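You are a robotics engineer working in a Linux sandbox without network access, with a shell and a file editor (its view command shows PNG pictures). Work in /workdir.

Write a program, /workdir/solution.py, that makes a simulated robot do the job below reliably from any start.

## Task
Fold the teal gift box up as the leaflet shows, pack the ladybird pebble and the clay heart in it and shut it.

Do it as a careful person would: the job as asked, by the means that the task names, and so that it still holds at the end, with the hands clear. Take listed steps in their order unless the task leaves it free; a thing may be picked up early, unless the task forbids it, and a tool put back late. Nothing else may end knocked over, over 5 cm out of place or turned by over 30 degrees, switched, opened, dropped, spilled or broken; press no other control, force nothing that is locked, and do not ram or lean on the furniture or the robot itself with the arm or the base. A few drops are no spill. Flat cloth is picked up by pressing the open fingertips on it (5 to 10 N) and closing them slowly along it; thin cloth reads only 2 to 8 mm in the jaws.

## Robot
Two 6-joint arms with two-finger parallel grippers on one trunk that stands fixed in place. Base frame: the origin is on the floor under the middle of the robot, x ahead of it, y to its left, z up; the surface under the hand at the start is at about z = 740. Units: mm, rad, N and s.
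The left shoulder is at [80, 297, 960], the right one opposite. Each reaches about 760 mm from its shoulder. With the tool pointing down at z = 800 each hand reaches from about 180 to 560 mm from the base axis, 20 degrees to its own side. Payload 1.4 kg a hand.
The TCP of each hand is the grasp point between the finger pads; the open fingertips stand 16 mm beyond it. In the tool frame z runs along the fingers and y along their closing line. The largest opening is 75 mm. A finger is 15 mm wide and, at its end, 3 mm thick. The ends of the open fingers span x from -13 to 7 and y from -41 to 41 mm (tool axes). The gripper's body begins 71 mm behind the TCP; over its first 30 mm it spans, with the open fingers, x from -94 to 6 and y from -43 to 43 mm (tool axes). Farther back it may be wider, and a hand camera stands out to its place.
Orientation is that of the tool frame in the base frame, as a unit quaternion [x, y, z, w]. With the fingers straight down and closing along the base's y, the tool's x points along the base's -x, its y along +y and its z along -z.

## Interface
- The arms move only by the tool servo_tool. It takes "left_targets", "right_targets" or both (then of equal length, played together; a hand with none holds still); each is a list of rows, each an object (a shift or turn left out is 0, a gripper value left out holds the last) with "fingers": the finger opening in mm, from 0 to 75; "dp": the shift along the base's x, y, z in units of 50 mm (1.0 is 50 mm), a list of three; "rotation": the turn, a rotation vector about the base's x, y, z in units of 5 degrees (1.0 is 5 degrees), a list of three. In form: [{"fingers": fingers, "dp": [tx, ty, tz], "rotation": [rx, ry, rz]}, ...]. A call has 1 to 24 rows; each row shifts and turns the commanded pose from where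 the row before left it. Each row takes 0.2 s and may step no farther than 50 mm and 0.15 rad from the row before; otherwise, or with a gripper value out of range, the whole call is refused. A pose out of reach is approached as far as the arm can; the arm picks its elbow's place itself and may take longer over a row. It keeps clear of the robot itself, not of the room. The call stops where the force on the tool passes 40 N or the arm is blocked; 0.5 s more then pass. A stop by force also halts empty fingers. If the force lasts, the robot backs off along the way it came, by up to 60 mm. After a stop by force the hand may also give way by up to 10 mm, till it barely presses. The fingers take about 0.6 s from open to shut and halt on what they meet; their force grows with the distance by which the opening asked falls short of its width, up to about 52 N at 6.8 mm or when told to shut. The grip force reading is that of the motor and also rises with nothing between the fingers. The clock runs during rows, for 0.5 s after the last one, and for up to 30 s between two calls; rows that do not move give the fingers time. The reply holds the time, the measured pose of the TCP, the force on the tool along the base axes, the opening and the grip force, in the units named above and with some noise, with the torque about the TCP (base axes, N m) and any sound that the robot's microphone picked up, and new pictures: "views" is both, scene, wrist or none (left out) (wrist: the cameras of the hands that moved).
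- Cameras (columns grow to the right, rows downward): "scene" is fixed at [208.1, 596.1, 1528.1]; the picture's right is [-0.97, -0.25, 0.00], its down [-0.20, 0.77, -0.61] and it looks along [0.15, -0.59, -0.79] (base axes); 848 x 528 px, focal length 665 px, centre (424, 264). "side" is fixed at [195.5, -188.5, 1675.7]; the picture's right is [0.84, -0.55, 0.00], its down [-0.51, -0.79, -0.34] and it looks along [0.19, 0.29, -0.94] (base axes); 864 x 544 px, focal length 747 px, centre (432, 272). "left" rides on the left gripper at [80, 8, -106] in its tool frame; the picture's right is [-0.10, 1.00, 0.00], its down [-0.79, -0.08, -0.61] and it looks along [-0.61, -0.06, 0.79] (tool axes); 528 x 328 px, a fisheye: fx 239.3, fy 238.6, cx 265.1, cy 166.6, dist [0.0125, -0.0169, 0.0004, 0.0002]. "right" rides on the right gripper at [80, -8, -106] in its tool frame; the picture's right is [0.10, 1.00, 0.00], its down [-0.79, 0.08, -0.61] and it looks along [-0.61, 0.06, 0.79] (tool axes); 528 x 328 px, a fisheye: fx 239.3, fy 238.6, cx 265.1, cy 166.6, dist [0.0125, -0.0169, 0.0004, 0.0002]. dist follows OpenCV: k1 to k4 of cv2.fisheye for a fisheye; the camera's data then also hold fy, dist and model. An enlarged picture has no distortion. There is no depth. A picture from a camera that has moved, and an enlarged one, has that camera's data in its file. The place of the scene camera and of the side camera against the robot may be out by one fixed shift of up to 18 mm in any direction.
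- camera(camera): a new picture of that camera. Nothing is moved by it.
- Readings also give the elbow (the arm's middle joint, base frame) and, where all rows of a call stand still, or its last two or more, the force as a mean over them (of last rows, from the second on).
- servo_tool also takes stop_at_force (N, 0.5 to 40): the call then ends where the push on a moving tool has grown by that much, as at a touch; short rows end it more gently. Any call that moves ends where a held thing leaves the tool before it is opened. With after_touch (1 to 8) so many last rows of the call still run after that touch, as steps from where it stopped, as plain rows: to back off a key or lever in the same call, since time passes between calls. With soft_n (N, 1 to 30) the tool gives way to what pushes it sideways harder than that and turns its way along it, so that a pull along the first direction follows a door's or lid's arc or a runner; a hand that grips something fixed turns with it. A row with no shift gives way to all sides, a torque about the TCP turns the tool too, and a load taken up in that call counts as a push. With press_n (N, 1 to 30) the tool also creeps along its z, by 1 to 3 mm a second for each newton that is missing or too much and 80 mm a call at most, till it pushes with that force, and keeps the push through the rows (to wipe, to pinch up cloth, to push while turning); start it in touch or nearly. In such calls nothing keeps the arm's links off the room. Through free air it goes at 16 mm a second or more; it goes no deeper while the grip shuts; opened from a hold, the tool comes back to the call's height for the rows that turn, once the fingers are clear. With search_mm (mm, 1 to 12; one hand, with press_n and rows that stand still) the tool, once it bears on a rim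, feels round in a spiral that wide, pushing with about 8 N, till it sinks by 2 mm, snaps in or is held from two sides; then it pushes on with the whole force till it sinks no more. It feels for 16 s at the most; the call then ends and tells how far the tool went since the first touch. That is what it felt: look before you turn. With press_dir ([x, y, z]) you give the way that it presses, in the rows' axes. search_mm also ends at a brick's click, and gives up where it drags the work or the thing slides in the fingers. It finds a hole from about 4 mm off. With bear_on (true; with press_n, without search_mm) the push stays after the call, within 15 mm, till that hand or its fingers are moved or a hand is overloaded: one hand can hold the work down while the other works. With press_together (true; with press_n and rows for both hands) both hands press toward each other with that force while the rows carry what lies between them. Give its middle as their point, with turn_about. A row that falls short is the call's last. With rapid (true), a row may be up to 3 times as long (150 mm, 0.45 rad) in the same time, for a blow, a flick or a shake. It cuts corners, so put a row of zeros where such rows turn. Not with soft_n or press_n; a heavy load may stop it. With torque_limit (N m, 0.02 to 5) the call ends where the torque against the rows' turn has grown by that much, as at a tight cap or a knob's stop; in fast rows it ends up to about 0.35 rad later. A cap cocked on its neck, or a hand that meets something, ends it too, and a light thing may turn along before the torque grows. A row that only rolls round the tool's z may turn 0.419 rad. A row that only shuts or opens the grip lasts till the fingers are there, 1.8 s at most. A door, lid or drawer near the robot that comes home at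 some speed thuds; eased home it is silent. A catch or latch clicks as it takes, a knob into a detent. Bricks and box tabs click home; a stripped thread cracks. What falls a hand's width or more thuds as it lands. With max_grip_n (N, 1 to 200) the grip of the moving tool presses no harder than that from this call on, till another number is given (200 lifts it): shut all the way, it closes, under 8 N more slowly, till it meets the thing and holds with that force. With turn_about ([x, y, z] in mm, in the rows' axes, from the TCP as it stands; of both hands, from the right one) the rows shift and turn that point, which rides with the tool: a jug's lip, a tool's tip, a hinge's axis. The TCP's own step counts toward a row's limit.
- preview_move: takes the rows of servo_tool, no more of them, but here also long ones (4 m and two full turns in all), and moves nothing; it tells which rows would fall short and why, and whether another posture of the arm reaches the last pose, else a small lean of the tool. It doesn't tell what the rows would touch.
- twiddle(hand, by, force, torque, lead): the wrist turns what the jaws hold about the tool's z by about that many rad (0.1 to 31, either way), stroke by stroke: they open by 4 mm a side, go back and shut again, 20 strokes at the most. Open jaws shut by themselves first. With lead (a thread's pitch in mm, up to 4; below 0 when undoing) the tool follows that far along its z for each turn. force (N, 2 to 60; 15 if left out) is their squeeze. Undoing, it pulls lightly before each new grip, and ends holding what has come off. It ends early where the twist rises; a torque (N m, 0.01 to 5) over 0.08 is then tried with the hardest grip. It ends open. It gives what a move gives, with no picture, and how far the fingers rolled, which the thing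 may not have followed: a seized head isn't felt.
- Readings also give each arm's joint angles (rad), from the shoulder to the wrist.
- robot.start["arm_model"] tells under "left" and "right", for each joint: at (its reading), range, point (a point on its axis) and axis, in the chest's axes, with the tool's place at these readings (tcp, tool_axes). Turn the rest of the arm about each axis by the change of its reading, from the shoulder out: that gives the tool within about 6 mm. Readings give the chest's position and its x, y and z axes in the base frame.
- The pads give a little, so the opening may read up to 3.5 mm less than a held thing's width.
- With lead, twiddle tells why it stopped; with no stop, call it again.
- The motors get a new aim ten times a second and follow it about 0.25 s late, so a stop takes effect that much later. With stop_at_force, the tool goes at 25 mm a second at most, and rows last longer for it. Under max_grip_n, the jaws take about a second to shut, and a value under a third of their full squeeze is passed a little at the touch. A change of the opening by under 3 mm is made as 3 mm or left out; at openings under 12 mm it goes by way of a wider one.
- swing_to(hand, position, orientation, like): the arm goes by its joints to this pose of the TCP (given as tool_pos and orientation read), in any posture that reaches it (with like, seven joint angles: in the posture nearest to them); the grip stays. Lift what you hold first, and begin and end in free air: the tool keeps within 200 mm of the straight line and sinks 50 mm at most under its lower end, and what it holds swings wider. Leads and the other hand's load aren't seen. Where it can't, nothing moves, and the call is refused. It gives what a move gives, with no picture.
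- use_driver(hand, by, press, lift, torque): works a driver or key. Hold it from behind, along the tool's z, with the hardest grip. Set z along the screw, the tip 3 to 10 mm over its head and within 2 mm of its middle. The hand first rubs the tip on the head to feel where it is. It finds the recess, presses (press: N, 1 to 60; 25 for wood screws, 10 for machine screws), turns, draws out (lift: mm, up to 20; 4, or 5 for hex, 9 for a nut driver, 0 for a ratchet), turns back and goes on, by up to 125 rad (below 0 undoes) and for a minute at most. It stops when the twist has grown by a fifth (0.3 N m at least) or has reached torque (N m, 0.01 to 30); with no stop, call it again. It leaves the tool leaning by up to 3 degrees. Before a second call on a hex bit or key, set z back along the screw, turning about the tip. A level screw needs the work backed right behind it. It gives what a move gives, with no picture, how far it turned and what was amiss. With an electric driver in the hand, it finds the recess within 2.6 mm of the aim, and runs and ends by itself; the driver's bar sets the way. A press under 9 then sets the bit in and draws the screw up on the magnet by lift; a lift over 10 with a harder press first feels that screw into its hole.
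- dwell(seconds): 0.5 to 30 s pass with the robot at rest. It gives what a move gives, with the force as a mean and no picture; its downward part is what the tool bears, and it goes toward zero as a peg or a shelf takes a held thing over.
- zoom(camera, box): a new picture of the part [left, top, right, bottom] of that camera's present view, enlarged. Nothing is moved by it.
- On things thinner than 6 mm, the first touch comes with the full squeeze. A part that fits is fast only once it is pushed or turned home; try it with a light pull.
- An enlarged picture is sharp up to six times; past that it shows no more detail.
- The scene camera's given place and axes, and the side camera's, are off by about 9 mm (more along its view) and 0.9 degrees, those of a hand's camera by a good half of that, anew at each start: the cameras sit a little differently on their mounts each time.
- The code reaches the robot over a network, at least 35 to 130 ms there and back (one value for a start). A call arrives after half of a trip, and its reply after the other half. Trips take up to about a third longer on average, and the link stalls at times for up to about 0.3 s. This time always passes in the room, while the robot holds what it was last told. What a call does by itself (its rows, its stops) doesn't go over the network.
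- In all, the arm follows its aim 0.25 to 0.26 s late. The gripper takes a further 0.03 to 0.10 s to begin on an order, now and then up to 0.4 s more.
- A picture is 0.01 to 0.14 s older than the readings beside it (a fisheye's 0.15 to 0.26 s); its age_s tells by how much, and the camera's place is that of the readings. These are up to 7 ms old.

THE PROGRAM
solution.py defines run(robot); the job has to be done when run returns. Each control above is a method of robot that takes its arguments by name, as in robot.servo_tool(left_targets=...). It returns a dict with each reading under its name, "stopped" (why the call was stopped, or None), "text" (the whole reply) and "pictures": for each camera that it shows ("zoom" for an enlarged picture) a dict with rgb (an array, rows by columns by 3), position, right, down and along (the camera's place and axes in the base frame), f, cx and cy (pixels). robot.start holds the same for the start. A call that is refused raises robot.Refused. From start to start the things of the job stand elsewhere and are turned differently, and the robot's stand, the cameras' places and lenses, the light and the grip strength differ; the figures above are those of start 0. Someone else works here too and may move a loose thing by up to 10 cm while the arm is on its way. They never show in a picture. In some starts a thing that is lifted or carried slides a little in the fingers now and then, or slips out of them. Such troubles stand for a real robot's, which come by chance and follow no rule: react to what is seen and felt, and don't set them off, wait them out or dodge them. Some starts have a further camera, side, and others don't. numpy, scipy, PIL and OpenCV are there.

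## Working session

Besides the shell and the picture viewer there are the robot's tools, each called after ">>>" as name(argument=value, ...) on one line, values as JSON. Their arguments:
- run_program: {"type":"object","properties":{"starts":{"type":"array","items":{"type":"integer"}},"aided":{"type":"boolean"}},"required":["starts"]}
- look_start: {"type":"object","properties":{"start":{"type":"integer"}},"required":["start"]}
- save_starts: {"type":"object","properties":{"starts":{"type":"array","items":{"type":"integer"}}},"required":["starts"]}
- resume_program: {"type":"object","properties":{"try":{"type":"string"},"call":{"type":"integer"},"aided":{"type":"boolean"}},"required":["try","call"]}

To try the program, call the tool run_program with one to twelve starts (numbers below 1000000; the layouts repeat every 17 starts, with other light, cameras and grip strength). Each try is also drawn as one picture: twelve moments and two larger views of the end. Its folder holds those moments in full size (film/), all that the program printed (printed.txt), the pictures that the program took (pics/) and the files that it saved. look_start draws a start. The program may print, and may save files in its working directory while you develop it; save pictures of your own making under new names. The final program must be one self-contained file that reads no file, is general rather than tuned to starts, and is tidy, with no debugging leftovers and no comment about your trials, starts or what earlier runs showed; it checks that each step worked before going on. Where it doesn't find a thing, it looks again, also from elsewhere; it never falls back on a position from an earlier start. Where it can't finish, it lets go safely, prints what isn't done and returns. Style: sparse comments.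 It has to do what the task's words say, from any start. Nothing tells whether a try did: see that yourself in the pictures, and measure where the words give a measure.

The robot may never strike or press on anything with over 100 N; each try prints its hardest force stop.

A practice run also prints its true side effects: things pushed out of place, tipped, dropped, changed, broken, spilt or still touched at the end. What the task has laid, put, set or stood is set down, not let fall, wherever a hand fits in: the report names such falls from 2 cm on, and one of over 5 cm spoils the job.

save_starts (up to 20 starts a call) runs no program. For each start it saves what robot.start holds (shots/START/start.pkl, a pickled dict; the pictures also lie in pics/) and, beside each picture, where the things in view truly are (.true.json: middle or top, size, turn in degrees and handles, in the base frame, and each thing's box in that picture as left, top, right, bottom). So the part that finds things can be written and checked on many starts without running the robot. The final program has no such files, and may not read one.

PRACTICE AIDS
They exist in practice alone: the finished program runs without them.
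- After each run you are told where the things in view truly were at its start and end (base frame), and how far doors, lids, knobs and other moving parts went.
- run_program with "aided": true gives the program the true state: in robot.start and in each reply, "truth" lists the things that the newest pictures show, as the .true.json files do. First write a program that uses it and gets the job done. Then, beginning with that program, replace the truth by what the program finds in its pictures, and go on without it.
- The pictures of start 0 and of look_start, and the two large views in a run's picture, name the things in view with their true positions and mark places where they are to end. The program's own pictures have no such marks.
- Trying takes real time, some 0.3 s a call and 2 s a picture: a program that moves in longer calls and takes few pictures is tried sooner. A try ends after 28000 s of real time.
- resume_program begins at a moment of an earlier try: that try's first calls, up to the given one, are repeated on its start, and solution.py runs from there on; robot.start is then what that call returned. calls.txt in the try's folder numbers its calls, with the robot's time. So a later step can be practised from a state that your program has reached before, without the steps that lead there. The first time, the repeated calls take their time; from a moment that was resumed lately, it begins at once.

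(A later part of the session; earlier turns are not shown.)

View /workdir/v/m.png

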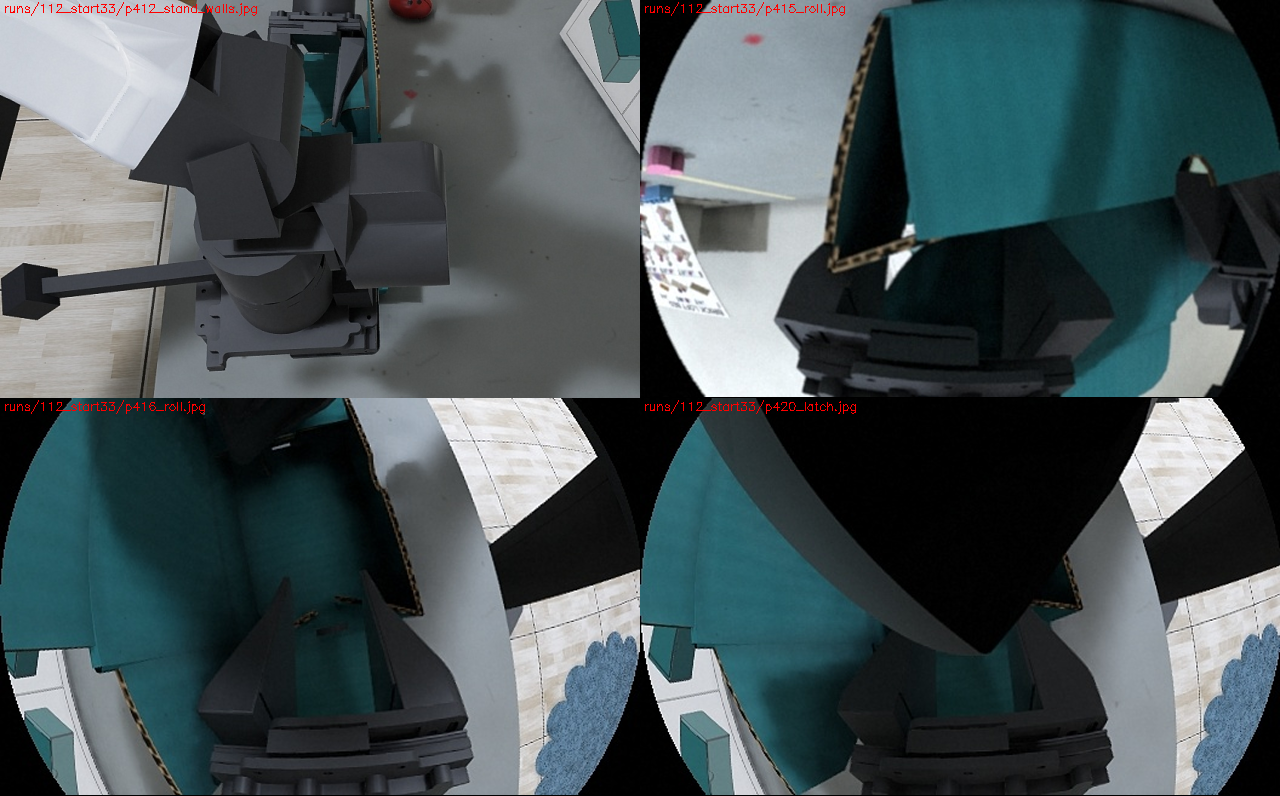

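```bash
cd /workdir && wc -l src/* && cat src/e_job.py
```

```text
  214 src/a_arm.py
   91 src/b_box.py
  172 src/c_view.py
   98 src/c_world.py
  158 src/d_hands.py
  154 src/d_sight.py
  308 src/e_job.py
  320 src/f_job.py
   12 src/g_run.py
 1527 total


WALLS = ("front", "back")
SIDE_SPOTS = [(side * 128, 0) for side in NAME]
LOW_SPOTS = SIDE_SPOTS + [(side * x, y) for side in NAME for x, y in ((180, -10), (180, 34), (100, -78), (40, -85))]
SPOTS = LOW_SPOTS + [(side * x, y) for side in NAME for x, y in ((100, 78), (98, 163), (30, 232))]
EAR_WAYS = {
    "back": (((1, -0.25, 1), FRONTWARD), ((0.7, -0.75, 1), (-0.8, -1, 0))),
    "front": (((0.7, -0.3, 1), OUTWARD), ((0.7, 0.05, 1), OUTWARD)),
}


class Folder(Eyes):
    """The single moves that slide and fold the card."""

    def stroke(self, change, spots):
        """Finds two spots and ways to hold the hands for sliding the blank by change."""
        places = [on_table(*self.place + s * change) for s in steps(0, 1, 1 / max(2, norm(change[:2]) / 14 + abs(change[2]) / 6))]
        tracks = [np.array([apply(B, [*spot, CARD + 1]) for B in places]) for spot in spots]
        tracks = [t for t in tracks if t[:, 0].min() > max(self.table.near_edge + 15, 250)]
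        start = self.place

        @cache
        def way(side, i):
            for wrist, camera in (((-0.1, -0.45 * side, 1), (-0.3, -side, 0)), ((-0.35, -0.3 * side, 1), (-1, -0.7 * side, 0)), ((0.1, -0.7 * side, 1), (0.2, -side, 0))):
                path, fits = [tool(p, wrist, camera) for p in tracks[i]], True
                for s in (0, 1, 0.5):
                    q = self.arms[side].posture(shifted(path[int(s * (len(path) - 1))], 0, 0, 25)) if fits else None
                    self.place = start + s * change
                    fits = q is not None and self.room(side, [q], alone=True).min() > 12
                self.place = start
                if fits:
                    return [inv(self.box) @ T for T in path]

        strain = lambda side, i: np.max(norm(tracks[i][:, :2] - (420, -170 * side), axis=1)) ** 2
        pairs = [(l, r) for l, r in product(range(len(tracks)), repeat=2) if (tracks[l] - tracks[r])[:, 1].min() > 130 and norm(tracks[l][0] - tracks[r][0]) > 190]
        for l, r in sorted(pairs, key=lambda p: strain(-1, p[0]) + strain(1, p[1])):
            if way(-1, l) and way(1, r):
                return {-1: way(-1, l), 1: way(1, r)}

    def slide(self, goal, spots):
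        """Presses both hands' tips on the flat card and slides it toward goal."""
        turn = wrap(goal[2] - self.place[2])
        for parts in range(int(abs(turn) / 70) + 1, 9):
            change = turned(goal, self.place[2] + turn / parts) - self.place
            paths = self.stroke(change, spots)
            if paths:
                break
        else:
            raise Trouble("the blank lies out of reach")
        press = np.array([0, 0, -7.0])
        for side, p in paths.items():
            self.swing(side, shifted(p[0], 0, 0, 30), 0)
        self.move({side: [shifted(p[0], 0, 0, 8), p[0], (p[0], press)] for side, p in paths.items()}, step=15)
        for side, p in paths.items():
            ways = [unit((B - A)[:3, 3]) for A, B in zip(p, p[1:])]
            p = [(shifted(T, *4 * way), press + 3.2 * way) for T, way in zip(p[1:], ways)]
            paths[side] = p + [p[-1], p[-1][0], shifted(p[-1][0], 0, 0, 12), shifted(p[-1][0], 0, 0, 30)]
        self.move(paths)
        self.place = self.place + change

    def rest(self, *sides):
        for side in sides or NAME:
            self.visit(side, ((240, -20, 150), (0.45, -0.1, 1), FRONTWARD), 0)
            if side in self.adrift:
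                self.resync(side)

    def hold(self, side, spot, opening, wrist, force=26):
        """Pins the card down with parted fingertips, so that it can't turn either."""
        T = tool((*spot, CARD + 2), wrist, OUTWARD, side)
        if not self.arms[side].load.any():
            self.swing(side, shifted(backed(T, 15), 0, 0, 20), opening)
            self.go(side, shifted(T, 0, 0, 8), T, (T, -force * UP), step=15)

    def let_go(self, side):
        T = self.aim(side)
        self.go(side, T, shifted(backed(T, 15), 0, 0, 20))

    def prise(self, side, name, edge, by, lean=0, gap=4.0, skew=0):
        """One finger presses the card down behind the crease, the other grips the flap's cut edge, and the hand rolls."""
        panel = PANELS[name]
        camera = side * OUTWARD if panel.out[1] else FRONTWARD
        edge = np.array([*edge, CARD])
        upright = tool(edge + 5.5 * sin(lean) * UP, cos(lean) * UP + sin(lean) * camera, camera)

        def rolled(a, span, at_heel, at_edge, push=0, gap=0):
            heel = edge - (span - gap - 3) * panel.out
            T = turn_about(heel, panel.axis, a - 2.4) @ turn_about(edge, UP, skew) @ shifted(upright, *(gap - span / 2) * panel.out)
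            return T, np.r_[-(at_heel + at_edge) * UP - push * panel.out, np.cross(heel - T[:3, 3], (at_edge - at_heel) * UP)]

        T, load = rolled(0, 75, 20, 6, gap=gap)
        self.swing(side, shifted(T, 0, 0, 25), 75)
        self.go(side, shifted(T, 0, 0, 6), T, (T, load), step=10)
        span = 74 - gap
        self.go(side, *[(*rolled(0, span, 23, 4, 3), 0)] * 5, max_grip_n=14)
        with suppress(Trouble):
            for a in steps(6, by, 6):
                self.go(side, *[(*rolled(b, span - b / 10, 28, -3, 4), 0) for b in (a - 4, a - 2, a)], max_grip_n=16)
                self.show("prise", side)
                if self.arms[side].opening < 50:
                    break
            self.wait(1.5)
        self.snap("prise", side)
        T, load = self.aim(side), rolled(a, span, 25, -3, 3)[1]
        self.go(side, (T, load / 2, 75), (T, load / 4), T, shifted(backed(T, 15), 0, 0, 20), max_grip_n=200)

    def wall_path(self, name, point, wrist, end, forces, bite, openings=(0, 0)):
        """A finger hooks the card's edge at point and then follows its outer face round the wall's hinge."""
        out = PANELS[name].out
        way = lambda a: cos(a) * out + sin(a) * UP
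        origin, radius = PANELS[name].hinge + point[0] * OUTWARD, abs(point[1]) - 49
        T, start, path = tool((0, 0, 0), wrist, OUTWARD), self.angles[name], []
        slant = np.degrees(np.arctan2(wrist[2], wrist @ out))
        for a in steps(start, end, min(6, 800 / radius)):
            finger, opening = max(a, slant), round(np.interp(a, (60, 110), openings) / 5) * 5
            tip = origin + radius * way(a) - bite * way(finger) + np.interp(a - slant, (0, 90), (0 if opening else 4, 1.5)) * way(finger - 90)
            tip[2] = max(tip[2], 4)
            tip += T[:3, 1] * np.sign(T[:3, 1] @ way(slant + 90)) * opening / 2
            path.append((shifted(T, *tip), np.interp(a, (start, start + 20, 100), (0, *forces)) * way(finger + 85), opening))
        return shifted(path[0][0], *8 * out), path

    def swing_wall(self, *how):
        before, path = self.wall_path(*how)
        self.swing(1, backed(before, 35), path[0][2])
        self.go(1, before, *path)
        self.wait(8)
        self.snap("wall")
        back = [T for T, *_ in path[:-13:-1]]
        self.go(1, *back, backed(back[-1], 40))

    def ear_path(self, side, wall):
        """A fingertip takes the ear round low down, where the push has little leverage on the wall."""
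        name, sign = (wall + " ear", side), PANELS[wall].out[1]
        first, last = (tool((0, 0, 0), *way, side) for way in EAR_WAYS[wall])
        path = []
        for a in steps(self.angles[name] - 15, 162, 10):
            lean = min(self.angles[wall], 78) + np.interp(a, (-15, 15, 90, 150), (0, 10, 2, -6))
            T = blend(first, last, np.interp(a, (15, 125), (0, 1)))
            ear = folded({wall: lean, name: a})[name]
            push = ear[:3, 2]
            tip = apply(ear, (side * 114, sign * 63, 0)) - push * (np.abs(push @ T[:3, :2]) @ (5.5, 2.7))
            path.append((shifted(T, *tip), push * np.interp(a - self.angles[name], (0, 20, 70), (0, 3, 1.8))))
        return path

    def fold_ear(self, side, wall):
        path = self.ear_path(side, wall)
        self.swing(side, shifted(backed(path[0][0], 30), *16 * PANELS[wall].out), 0)
        self.go(side, shifted(path[0][0], *10 * PANELS[wall].out), *path, step=12)
        self.wait(4)
        self.snap("ear", side)
        back = [T for T, _ in path[:-11:-1]]
        self.go(side, *back, backed(back[-1], 30))

    def roll_path(self, side):
        """One finger stands the side flap up and takes its edge round over the ears, while the other backs the outer wall."""
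        names = [(part, side) for part in ("outer", "top", "inner")]
        start = np.array([self.angles[name] for name in names])
        bite, keys = np.interp(start[1:].sum(), (25, 70), (12, 45)), []  # the leading tip's place, the fingers' slant and forward lean, the opening, the push
        for outer in [start[0], *steps(start[0] + 8, 84, 8)]:
            angles = np.r_[outer, start[1:] + 9 * (outer > start[0])]
            edge, slant = apply(folded(dict(zip(names, angles)))[names[2]], (side * 210.7, 6, 0)), max(angles.sum(), 55)
            x, z = side * edge[0] - bite * cos(slant) + 3 * sin(slant), max(edge[2] - bite * sin(slant) - 3 * cos(slant), 5)
            keys.append((x, 6 + outer / 5, z, 55, 34 + outer / 12, np.interp(outer, (40, 84), (0, 56)), *1.6 * (outer > start[0]) * np.array([-sin(slant), cos(slant)])))
        keys += [(46, 26, 88, 62, 42, 64, -1.5, -1), (38, 32, 68, 64, 44, 64, 0, -2), (38, 32, 60, 66, 45, 54, 0, -2), (41, 32, 46, 70, 45, 50, 0, -2),
                 (50, 32, 28, 80, 46, 38, 0, -1), (60, 32, 18, 90, 46, 28, 0, 0)]
        path = []
        for x, y, z, slant, lean, opening, *push in keys:
            middle = x + opening / 2 * sin(slant), y, z - opening / 2 * cos(slant)
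            T = tool(middle, (cos(slant), -sin(lean) / cos(lean), sin(slant)), FRONTWARD, side)
            path.append((T, (side * push[0], 0, push[1]), opening))
        return path

    def brace(self, side, walls, bias=0):
        """The fingers' slanted backs bear on the ears' edges and draw them in, which stands the long walls up."""
        def spots(s, x):
            frames = folded({**self.angles, **{wall: self.angles[wall] * (1 - s) + 91 * s for wall in walls}})
            return np.array([apply(frames[wall + " ear", side], (side * x, (166.5 - 0.6 * x) * PANELS[wall].out[1], 1.5)) for wall in walls])

        x, path = min(range(109, 120), key=lambda x: abs(np.ptp(spots(0, x)[:, 1]) - 78)), []
        shy = 0.3 * ("front" not in walls)  # keeps clear of the lid's wing
        hand = tool((0, 0, 0), (sin(48), 0.1 - shy, cos(48)), (0, -shy, 1), side) @ frame([15.7, 0, 13])
        for s in [*steps(0, 1, 0.15), 1, 1]:
            path.append((shifted(hand, *spots(s, x).mean(0) + (0, bias, 0)), -(5 + 4 * s) * len(walls) * UP, np.clip(np.ptp(spots(s, x)[:, 1]) - 3, 0, 75)))
        self.swing(side, shifted(path[0][0], 0, 0, 25), path[0][2])
        self.go(side, shifted(path[0][0], 0, 0, 6), path[0][0], *path, step=10)

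    def steady(self, side, force=6, y=-14, lean=43):
        """Takes hold of a finished side wall."""
        T = tool((79.6, y, 43), (0, -sin(lean), cos(lean)), FRONTWARD, side)
        self.swing(side, shifted(T, 0, -12, 42), 30)
        self.go(side, T, T, step=15)
        self.grip(side, 0, 25)
        self.go(side, (T, (0, 0, -force)))

    def drag(self, side, place):
        """Moves the tray by a finished side wall."""
        self.steady(side, 0, 15, 35)
        T = inv(self.box) @ on_table(*place) @ self.aim(side)
        self.go(side, T, T, step=12)
        self.place = np.array(place, float)
        self.release(side)

    def release(self, side):
        T = self.aim(side)
        self.go(side, T, T)
        self.grip(side, 30)
        self.go(side, shifted(T, 0, -5, 15), shifted(T, 0, -15, 48), step=15)

    def roll(self, side):
        path = self.roll_path(side)
        before = shifted(path[0][0], 14 * side, 0, 0)
        self.swing(side, backed(before, 30), 0)
        self.go(side, before, *path, step=10)
        self.show("roll", side); self.snap("roll", side, -side)

    def latch(self, side):
        """The palm presses the rolled wall's ridge while the jaws rock its foot across the slot, till the tab clicks."""
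        def astride(tilt, force=0, opening=None):
            T = tool((76 + 85 * tilt, 32, 13 if force else 18), (-tilt, -sin(46), cos(46)), FRONTWARD, side)
            return T, np.r_[-force * UP, np.cross(85 * T[:3, 2], force * UP)], opening

        holder = self.aim(-side), 0.7 * np.r_[0, 0, self.arms[-side].load[2]]
        if self.aim(side)[2, 3] > 60:
            self.swing(side, shifted(astride(0.05)[0], 0, 0, 62), 26)
            self.go(side, astride(0.05), step=12)
        self.go(side, *[astride(0.05, 0, 20)] * 3, *[astride(0.08, 0, 12)] * 4)
        tilts = (self.arms[side].opening - 7) / 65 + steps(0.015, -0.06, 0.0035)
        for force in self.FORCES:
            if side in self.latched:
                break
            try:
                self.go(side, *[astride(tilts[0], f) for f in steps(5, force, 3)], *[astride(tilt, force) for tilt in tilts])
            except Trouble:
                self.move({side: [astride(tilts[-1], 5)], -side: [holder]})
            self.show("latch", side); self.snap("latch", -side)
            tilts = tilts[::-1]
        self.go(side, *[astride(0.03, f) for f in (*steps(12, self.LAST, 3), *[self.LAST] * 6)])
        self.go(side, astride(0.02), *[astride(0.02, 0, 38)] * 3, shifted(astride(0.02)[0], 0, -8, 80))

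    def bend_tuck(self, side, end):
        """Pinches the tuck flap and tips it forward; then the upper finger alone takes it on round."""
        def hand(tuck, lid, force=0):
            follow = np.interp(tuck, (0, 84, 150), (0, 84, 60))
            opening = 3 + 34 * sin(tuck - follow)
            T = folded({**self.angles, "lid": lid, "tuck": tuck})["tuck"] @ turn_about(np.array([0, 237, 0]), OUTWARD, follow - tuck)
            pinch = np.interp(tuck, (65, 84), (1, 0))
            push = np.r_[(1 - pinch) * np.array([0, -cos(max(tuck + lid, 108)), -sin(max(tuck + lid, 108))]) + pinch * np.array([0, 0.45, 0]), 33 * pinch, 0, 0]
            return T @ tool((32, 237, opening / 2), (sin(40), cos(40), 0), OUTWARD, side), force * push, opening if tuck > 84 else None

        T = hand(self.angles["tuck"], self.angles["lid"])[0]
        self.swing(side, backed(T, 48), 36)
        self.go(side, T, T, step=20)
        self.grip(side, 0, 30)
        self.go(side, *[hand(a, -3, np.interp(a, (84, end), (6, 4))) for a in steps(self.angles["tuck"], end, 6)])
        self.wait(4)
        self.show("tuck", side); self.snap("tuck", side, -side)
        path = [hand(a, -3)[0] for a in steps(end, 110, 8)]
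        self.go(side, *path, shifted(path[-1], 0, 0, 15), shifted(backed(path[-1], 55), 0, 0, 10), step=12)

    def fold_wing(self, side, end):
        """One finger takes the wing round, then the jaws squeeze it against the lid."""
        lid = folded(self.angles)["lid"]

        def hand(a, opening):
            return lid @ tool((74 + 33 * cos(a), 146, 34 * sin(a) - 3 * cos(a) - opening / 2), (sin(72), cos(72), 0), OUTWARD, side)

        push = lambda a: np.interp(a, (0, 25, 110, 140), (0, 2.8, 2.8, 0)) * np.array([-side * sin(a), -cos(a), 0])
        path = [(hand(a, opening), push(a), opening) for a in steps(self.angles["wing", side], end, 10) for opening in [np.interp(a, (100, 170), (55, 8))]]
        self.swing(side, shifted(backed(path[0][0], 25), 0, 20, 0), 55)
        self.go(side, shifted(path[0][0], 0, 10, 0), *path, step=12)
        self.wait(4)
        self.show("wing", side); self.snap("wing", side, -side)
        back = [(T, (0, 0, 0), opening) for T, _, opening in path[:-10:-1]]
        self.go(side, *back, backed(back[-1][0], 45))

    def lean_on(self, side):
        """Sets the parted fingertips on a side wall's outer corner, clear of the lid's way."""
        T = tool((80.5, -10, 59.5), (sin(48), -0.1, cos(48)), FRONTWARD, side)
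        self.swing(side, backed(T, 35), 12)
        self.go(side, shifted(T, 3 * side, 0, 8), shifted(T, 2 * side, 0, 0), (T, (0, 0, -6)), (T, (-3 * side, 0, -18)), step=10)

    def shut(self, side, seconds):
        """One fingertip curls the tuck flap in while the other brings the lid down."""
        def hand(heel, lean, opening):
            return tool(heel - opening / 2 * np.array([0, cos(lean), sin(lean)]), (0.5, -sin(lean), cos(lean)), OUTWARD, side)

        start, tuck, path, press = min(self.angles["lid"], 65), self.angles["tuck"], [], []
        for lid, curl in [*product([start], steps(tuck, 118, 8)), *product(steps(start, 69, 4)[1:], [118])]:
            frames, lean = folded({**self.angles, "lid": lid, "tuck": curl}), np.interp(lid, (25, 69), (10, 30)) + (118 - curl) / 8
            front = apply(frames["tuck"], (0, 240, -0.5))
            opening = apply(inv(frames["lid"]), front)[2] / cos(lid - lean) + max(0, 112 - curl) / 3
            heel = front + opening * np.array([0, cos(lean), sin(lean)])
            push = frames["lid"][:3, :3] @ (0, -np.interp(curl - tuck, (0, 45), (1, 2.8)), np.interp(lid - start, (0, 8, 50), (0, 1.8, 2.8)))
            path.append((hand(heel, lean, opening), push, opening))
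        for lid in steps(69, 93, 1):
            lean, wide = np.interp(lid, (69, 73), (30, -2)), np.interp(lid, (69, 71, 74), (opening, opening + 5, 75))
            press.append((hand(apply(turn_about(np.array([0, 49, 62.5]), OUTWARD, lid - 69), heel), lean, wide), (0, 0, -4), wide))
        if start > 62:  # the tuck flap is in already
            path, press = press[5:6], press[6:]
        self.swing(side, shifted(path[0][0], 0, 0, 30), path[0][2])
        self.go(side, shifted(path[0][0], 0, 0, 6), step=12)
        if self.follow(side, path) < 14:
            self.show("shut", side); self.snap("shut", side, -side)
            self.go(side, *press, (press[-1][0], (0, 0, -12)))
            self.wait(seconds)
            self.show("shut", side); self.snap("shut", side, -side)
        T = self.aim(side)
        self.go(side, T, (shifted(T, 0, 0, 50), (0, 0, 0), 75), shifted(press[-1][0], 10 * side, 25, 115))
```

```bash
cd /workdir && cat src/f_job.py src/g_run.py
```

```text
class Job(Folder):
    """The steps in their order, each one checked and tried again where need be."""

    attempt = 0
    outcomes = ()  # the hinge angles that the move under way may leave, likeliest first

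    def ensure(self, done, action, *arguments, tries=4):
        why = "it didn't work out"
        for attempt in range(tries):
            try:
                if done():
                    return
                self.attempt, self.outcomes = attempt, ()
                action(*arguments)
            except Trouble as trouble:
                why = trouble
                print("trouble:", trouble)
                self.recover()
        if not done():
            raise Trouble(why)

    def clear_hands(self):
        for side, arm in self.arms.items():
            if self.aim(side)[2, 3] < 140:
                with suppress(Trouble):
                    self.go(side, *[(self.aim(side), (0, 0, 0), min(75, arm.opening + 12))] * 4, max_grip_n=200)
                    self.go(side, backed(self.aim(side), 40), shifted(backed(self.aim(side), 50), 0, 0, 20))
            with suppress(Trouble):
                self.rest(side)

    def recover(self):
        self.clear_hands()
        with suppress(Trouble):
            self.look({name: angle for name, angle in self.angles.items() if angle > 3}, *self.outcomes)

    def plan_places(self):
        """Where the back wall is raised, with the lid still flat, and where the rest is folded."""
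        def squeeze(angles, place, room):
            return 6 * max(0, room - self.table.margin(corners(angles, place)).min(), self.table.near_edge + 65 - place[0])

        places = [STATION + (x, y, 0) for x, y in product(range(-120, 61, 10), range(-80, 81, 10))]
        self.station = min(places, key=lambda p: norm((p - STATION - (20, 0, 0)) * (5, 1, 0)) + squeeze({"back": 90}, p, 60))
        yaws = steps(self.place[2], STATION[2], 15)
        self.outset = min((p for p in places if p[0] + 0.4 * p[1] < 372), key=lambda p: norm(p - self.station) + max(squeeze({}, turned(p, yaw), 20) for yaw in yaws))

    def leeway(self, P):
        """How far these points lie from where the card and the hands will pass."""
        places = [*np.linspace(self.place, self.outset, 5), self.station] + [turned(self.outset, yaw) for yaw in steps(self.place[2], STATION[2], 10)]
        card = np.concatenate([dots({}, place) for place in places])[:, :2]
        x, y, _ = np.abs(apply(inv(on_table(*self.station)), np.c_[P, 0 * P[:, 0]]) + (0, 65, 0)).T
        return np.minimum(KDTree(card).query(P)[0] - 12, np.maximum(x - 310, y - 85))

    def parking(self, item, free):
        P = Table.GRID[::2, ::2, :2].reshape(-1, 2)
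        side = -1 if item.place[1] > 0 else 1
        P = P[(P[:, 0] > max(self.table.near_edge + 50, 290)) & (norm(P - self.arms[side].point[0, :2], axis=1) < 540)]
        merit = np.minimum(np.minimum(free(P), self.table.margin(P) + 25), 62) - 0.02 * norm(P - (470, -300 * side), axis=1)
        return P[merit.argmax()]

    def grasps(self, item, leans):
        near = -1 if item.place[1] > 0 else 1
        for side, (x, y, turn), lean in product((near, -near), item.grips, leans):
            hand = tool((-2 * sin(lean), 0, 6), (sin(lean), 0, cos(lean)), OUTWARD)
            poses = [on_table(*item.place) @ frame((x, y, 0), rot(np.radians(turn + flip) * UP)) @ hand for flip in (0, 180)]
            for T in sorted(poses, key=lambda T: T[:2, 0] @ (1, side)):
                if self.roomy(side, [T, shifted(T, 0, 0, 50)], 66):
                    yield side, lean, T

    def carry(self, item, side, start, end, height):
        """Picks the item up and sets it down again; poses are in the robot's frame."""
        arm, start, end = self.arms[side], inv(self.box) @ start, inv(self.box) @ end
        self.rest(-side)
        self.swing(side, shifted(start, 0, 0, 45), 66)
        self.follow(side, [(start, (0, 0, -1))] * 6)
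        self.grip(side, 0, 24)
        if not 33 < arm.opening < 52:
            raise Trouble(f"the {item.name} wasn't caught")
        self.go(side, shifted(start, 0, 0, 25), step=12, carrying=True)
        item.place = np.r_[(self.box @ end)[:2, 3], 0]
        self.swing(side, backed(end, height), carrying=True)
        self.go(side, backed(end, 6), end, (end, (0, 0, -2)), step=10, carrying=True)
        self.show("carry", side); self.snap("carry", side)
        self.go(side, *[(end, (0, 0, 0), arm.opening + 11)] * 4, backed(end, height), step=12, max_grip_n=200)

    def out_of_way(self, item):
        self.find(item)
        return self.leeway(item.place[None, :2])[0] > 40

    def park(self, item, free):
        x, y = self.parking(item, free)
        for (side, lean, T), turn in product(list(self.grasps(item, (0, 20, 32, 43))), (150, 120, 90, 60)):
            camera = np.array([cos(turn), -side * sin(turn), 0])
            end = tool((x, y, T[2, 3]), cos(lean) * UP + sin(lean) * camera, camera)
            if self.roomy(side, [end, backed(end, 40)], 66):
                return self.carry(item, side, T, end, 30)
        raise Trouble(f"the {item.name} is out of reach")

    def pack(self, item, slot):
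        self.find(item)
        for side, lean, T in self.grasps(item, (32, 22)):
            return self.carry(item, side, T, self.box @ tool((26 * slot, 2, 9 + (32 - lean) / 3), (0, -sin(32), cos(32)), FRONTWARD), 85)
        self.park(item, lambda P: norm(P - self.place[:2], axis=1) - 160)

    def packed(self, item):
        """Looks into the tray for an item that ought to lie there."""
        if item.place is None or (np.abs(apply(inv(self.box), item.place)[:2]) > (76, 49)).any():
            return False
        side = min(NAME, key=lambda side: abs(self.aim(side)[0, 3]))
        self.swing(side, tool((-20, -25, 130), (0.35, -0.2, 1), OUTWARD, side), 0)
        self.look()
        floor = apply(self.box, list(product(range(-72, 73, 2), range(-46, 47, 2), [14])))
        view = self.view(side, floor)
        self.snap("inside", side); self.note(item.name, 4 * sample(np.uint8(item.colour(view.rgb)), view.project(floor), 0).sum())
        return sample(np.uint8(item.colour(view.rgb)), view.project(floor), 0).sum() > 100

    def lies_at(self, goal, tolerance):
        return norm((self.place - goal)[:2] * (1, 0.7)) < tolerance and abs(wrap(self.place[2] - goal[2])) < tolerance / 3

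    def bring(self, goal, spots, tolerance, tries=10):
        def push():
            miss = np.r_[goal[:2] - self.place[:2], wrap(goal[2] - self.place[2])]
            level = turned(goal, self.place[2])
            cramped = abs(miss[2]) > 25 and norm(level - self.place) > 35 and self.table.margin(apply(self.box, PIVOT))[0] < 235
            self.clear_hands()
            if self.locked(1):
                self.drag(1, goal)
            else:
                self.slide(level if cramped else goal + np.clip(0.2 * miss, -8, 8) * (1, 1, 0.4), spots)
            self.rest()
            self.look(spread=(40, 40, 18))

        self.ensure(lambda: self.lies_at(goal, tolerance), push, tries=tries)

    def centre(self):
        with suppress(Trouble):
            self.bring(self.station, SIDE_SPOTS, 14, 2)

    def raise_back(self):
        self.hold(-1, (165, 18), 40, (0.75, 0, 1), 20)
        if self.angles["back"] < 6:
            self.prise(1, "back", (95, 107), 33, gap=3.5, skew=-5)
            self.rest(1)
            self.look({"back": 12})
        if self.angles["back"] > 5:
            self.outcomes = {"back": 77, "lid": 0, ("wing", 1): 0}, {"back": 40}, {}
            self.swing_wall("back", (80, 195), (0.8, -0.1, 1), 138, (1.5, 1.2), 12)
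            self.rest(1)
            self.look(*self.outcomes)

    def raise_front(self):
        self.centre()
        if self.angles["front"] < 7:
            self.prise(1, "front", (50, -110), 28 + 3 * self.attempt)
            self.rest(1)
            self.look({"front": 12})
        if self.angles["front"] > 6:
            self.hold(-1, (42, 23), 24, (0.5, -0.12, 1))
            self.outcomes = {"front": 75}, {}
            self.swing_wall("front", (42, -110), (0.8, -0.25, 1), 132, (6, 3.5), 10, (75, 35))
            self.let_go(-1)
            self.rest()
            self.look(*self.outcomes)

    def lift(self, side):
        return apply(folded(self.angles)["inner", side], (side * 210.7, 0, 0))[2]

    def lift_flap(self, side):
        self.prise(side, ("inner", side), (side * 210.7, -25), 42, 12, (5, 7, 3.5, 8)[self.attempt])
        self.rest(side)
        self.look({("inner", side): 16})

    def turn_ear(self, side, wall):
        self.centre()
        self.hold(-side, (35, -2), 38, (0.6, -0.03, 1))
        ear = wall + " ear", side
        self.outcomes = {wall: min(self.angles[wall], 64), ear: 97}, {ear: 45}, {}
        self.fold_ear(side, wall)
        self.rest(side)
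        self.look(*self.outcomes)

    def stand_walls(self, side):
        for wall in WALLS:
            if self.angles[wall] < 69:
                self.brace(side, [wall])
                self.let_go(side)
        bias = -1.4
        for least in (85, 84, 81, 78):
            self.rest(side)
            self.look(dict.fromkeys(WALLS, 73))
            self.brace(side, WALLS, bias)
            self.bear(side, 18)
            self.look(dict.fromkeys(WALLS, 88), {})
            if min(self.angles[wall] for wall in WALLS) > least:
                return
            bias += 0.08 * (self.angles["front"] - self.angles["back"])
            self.let_go(side)
        raise Trouble("the long walls don't stand")

    def lock_side(self, side):
        self.centre()
        self.ensure(lambda: self.locked(side) or self.lift(side) > 7, self.lift_flap, side)
        if self.locked(-side):
            self.steady(-side)
            self.bear(-side, 6)
            self.look()
        else:
            self.stand_walls(-side)
        self.latching, self.outcomes = side, self.roll_outcomes(side)
        if not self.locked(side):
            self.latched.discard(side)
            self.roll(side)
        self.latch(side)
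        if self.locked(-side):
            self.release(-side)
        else:
            self.let_go(-side)
        self.rest(side, -side)
        self.look(*self.outcomes)

    def roll_outcomes(self, side):
        home = {"front": 89, "back": 89, ("front ear", side): 90, ("back ear", side): 90, **flap(side, 90, 88, 91)}
        walls = {} if self.locked(-side) else dict.fromkeys(WALLS, 70)
        return home, *[{**walls, **flap(side, *angles)} for angles in ((50, 30, 75), (50, 0, 78), (45, 5, 25), (10, 5, 80), (0, 0, 20))]

    def locked(self, side):
        outer, top, inner = (self.angles[name] for name in flap(side, 0, 0, 0))
        return outer > 82 and top + inner > 165

    def hold_tray(self, side):
        if not self.arms[side].load.any():
            self.steady(side, 15)
            self.look()

    def turn_tuck(self):
        self.hold_tray(-1)
        self.outcomes = {"lid": 0, "tuck": 70}, {"tuck": 100}, {"tuck": 30}, {}
        self.bend_tuck(1, 120 + 10 * self.attempt)
        self.rest(1)
        self.look(*self.outcomes)

    def turn_wing(self, side):
        self.hold_tray(-side)
        self.outcomes = {"lid": 0, ("wing", side): 94}, {("wing", side): 50}, {}
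        self.fold_wing(side, 165 + 2.5 * self.attempt)
        self.rest(side)
        self.look(*self.outcomes)

    def shut_lid(self):
        if self.attempt and self.angles["lid"] < 25:
            self.fold_lid()
        self.lean_on(-1)
        self.look()
        self.outcomes = {"lid": 91, "tuck": 89}, {"lid": 50, "tuck": 70}, {"lid": 10, "tuck": 70, ("wing", -1): 90, ("wing", 1): 90}
        self.shut(1, 8 + 6 * self.attempt)
        self.let_go(-1)
        self.rest()
        self.look(*self.outcomes)

    def prepare(self):
        self.ensure(lambda: self.table, self.survey, tries=3)
        self.plan_places()
        self.mark("survey")
        for item in self.items.values():
            with suppress(Trouble):
                self.ensure(lambda: self.out_of_way(item), self.park, item, self.leeway, tries=2)
        self.rest()
        self.look()
        self.mark("parked")
        self.bring(self.outset, SPOTS, 20)

    def raise_walls(self):
        self.ensure(lambda: self.angles["back"] > 62, self.raise_back)
        self.let_go(-1)
        self.rest()
        self.look({"back": 77})
        self.mark("back")
        self.bring(self.station, LOW_SPOTS, 10)
        self.mark("station")
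        for side in NAME:
            self.ensure(lambda: self.lift(side) > 8, self.lift_flap, side)
        self.mark("flaps")
        self.ensure(lambda: self.angles["front"] > 62, self.raise_front)

    def turn_ears(self):
        for side in (1, -1):
            for wall in WALLS[::-1]:
                self.ensure(lambda: self.angles[wall + " ear", side] > 72, self.turn_ear, side, wall)
            self.let_go(-side)
            self.rest()
            self.look({wall: self.angles[wall] for wall in WALLS})

    def lock_sides(self):
        for side in (1, -1):
            self.ensure(lambda: self.locked(side), self.lock_side, side)
            self.mark("lock" + NAME[side])

    def pack_items(self):
        self.centre()
        for slot, item in self.items.items():
            self.ensure(lambda: self.packed(item), self.pack, item, slot, tries=6)
        self.rest()
        self.look()

    def fold_lid(self):
        self.ensure(lambda: self.angles["tuck"] > 52, self.turn_tuck, tries=6)
        for side in (1, -1):
            self.ensure(lambda: self.angles["wing", side] > 88, self.turn_wing, side)
            self.release(-side)
            self.rest()
            self.look()

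    def close(self):
        self.ensure(lambda: self.angles["lid"] > 86, self.shut_lid)

    STEPS = {
        prepare: "laying the blank ready", raise_walls: "raising the front and back walls", turn_ears: "folding the ears in",
        lock_sides: "locking the side walls", pack_items: "packing the pebble and the heart", fold_lid: "folding the lid's flaps", close: "shutting the lid",
    }


def run(robot):
    job, undone = Job(robot), dict(Job.STEPS)
    try:
        for step in Job.STEPS:
            step(job)
            del undone[step]
    except (Trouble, robot.Refused) as trouble:
        print(f"Stopped because {trouble}. Not done: {', '.join(undone.values())}.")
        with suppress(robot.Refused):
            job.clear_hands()
```

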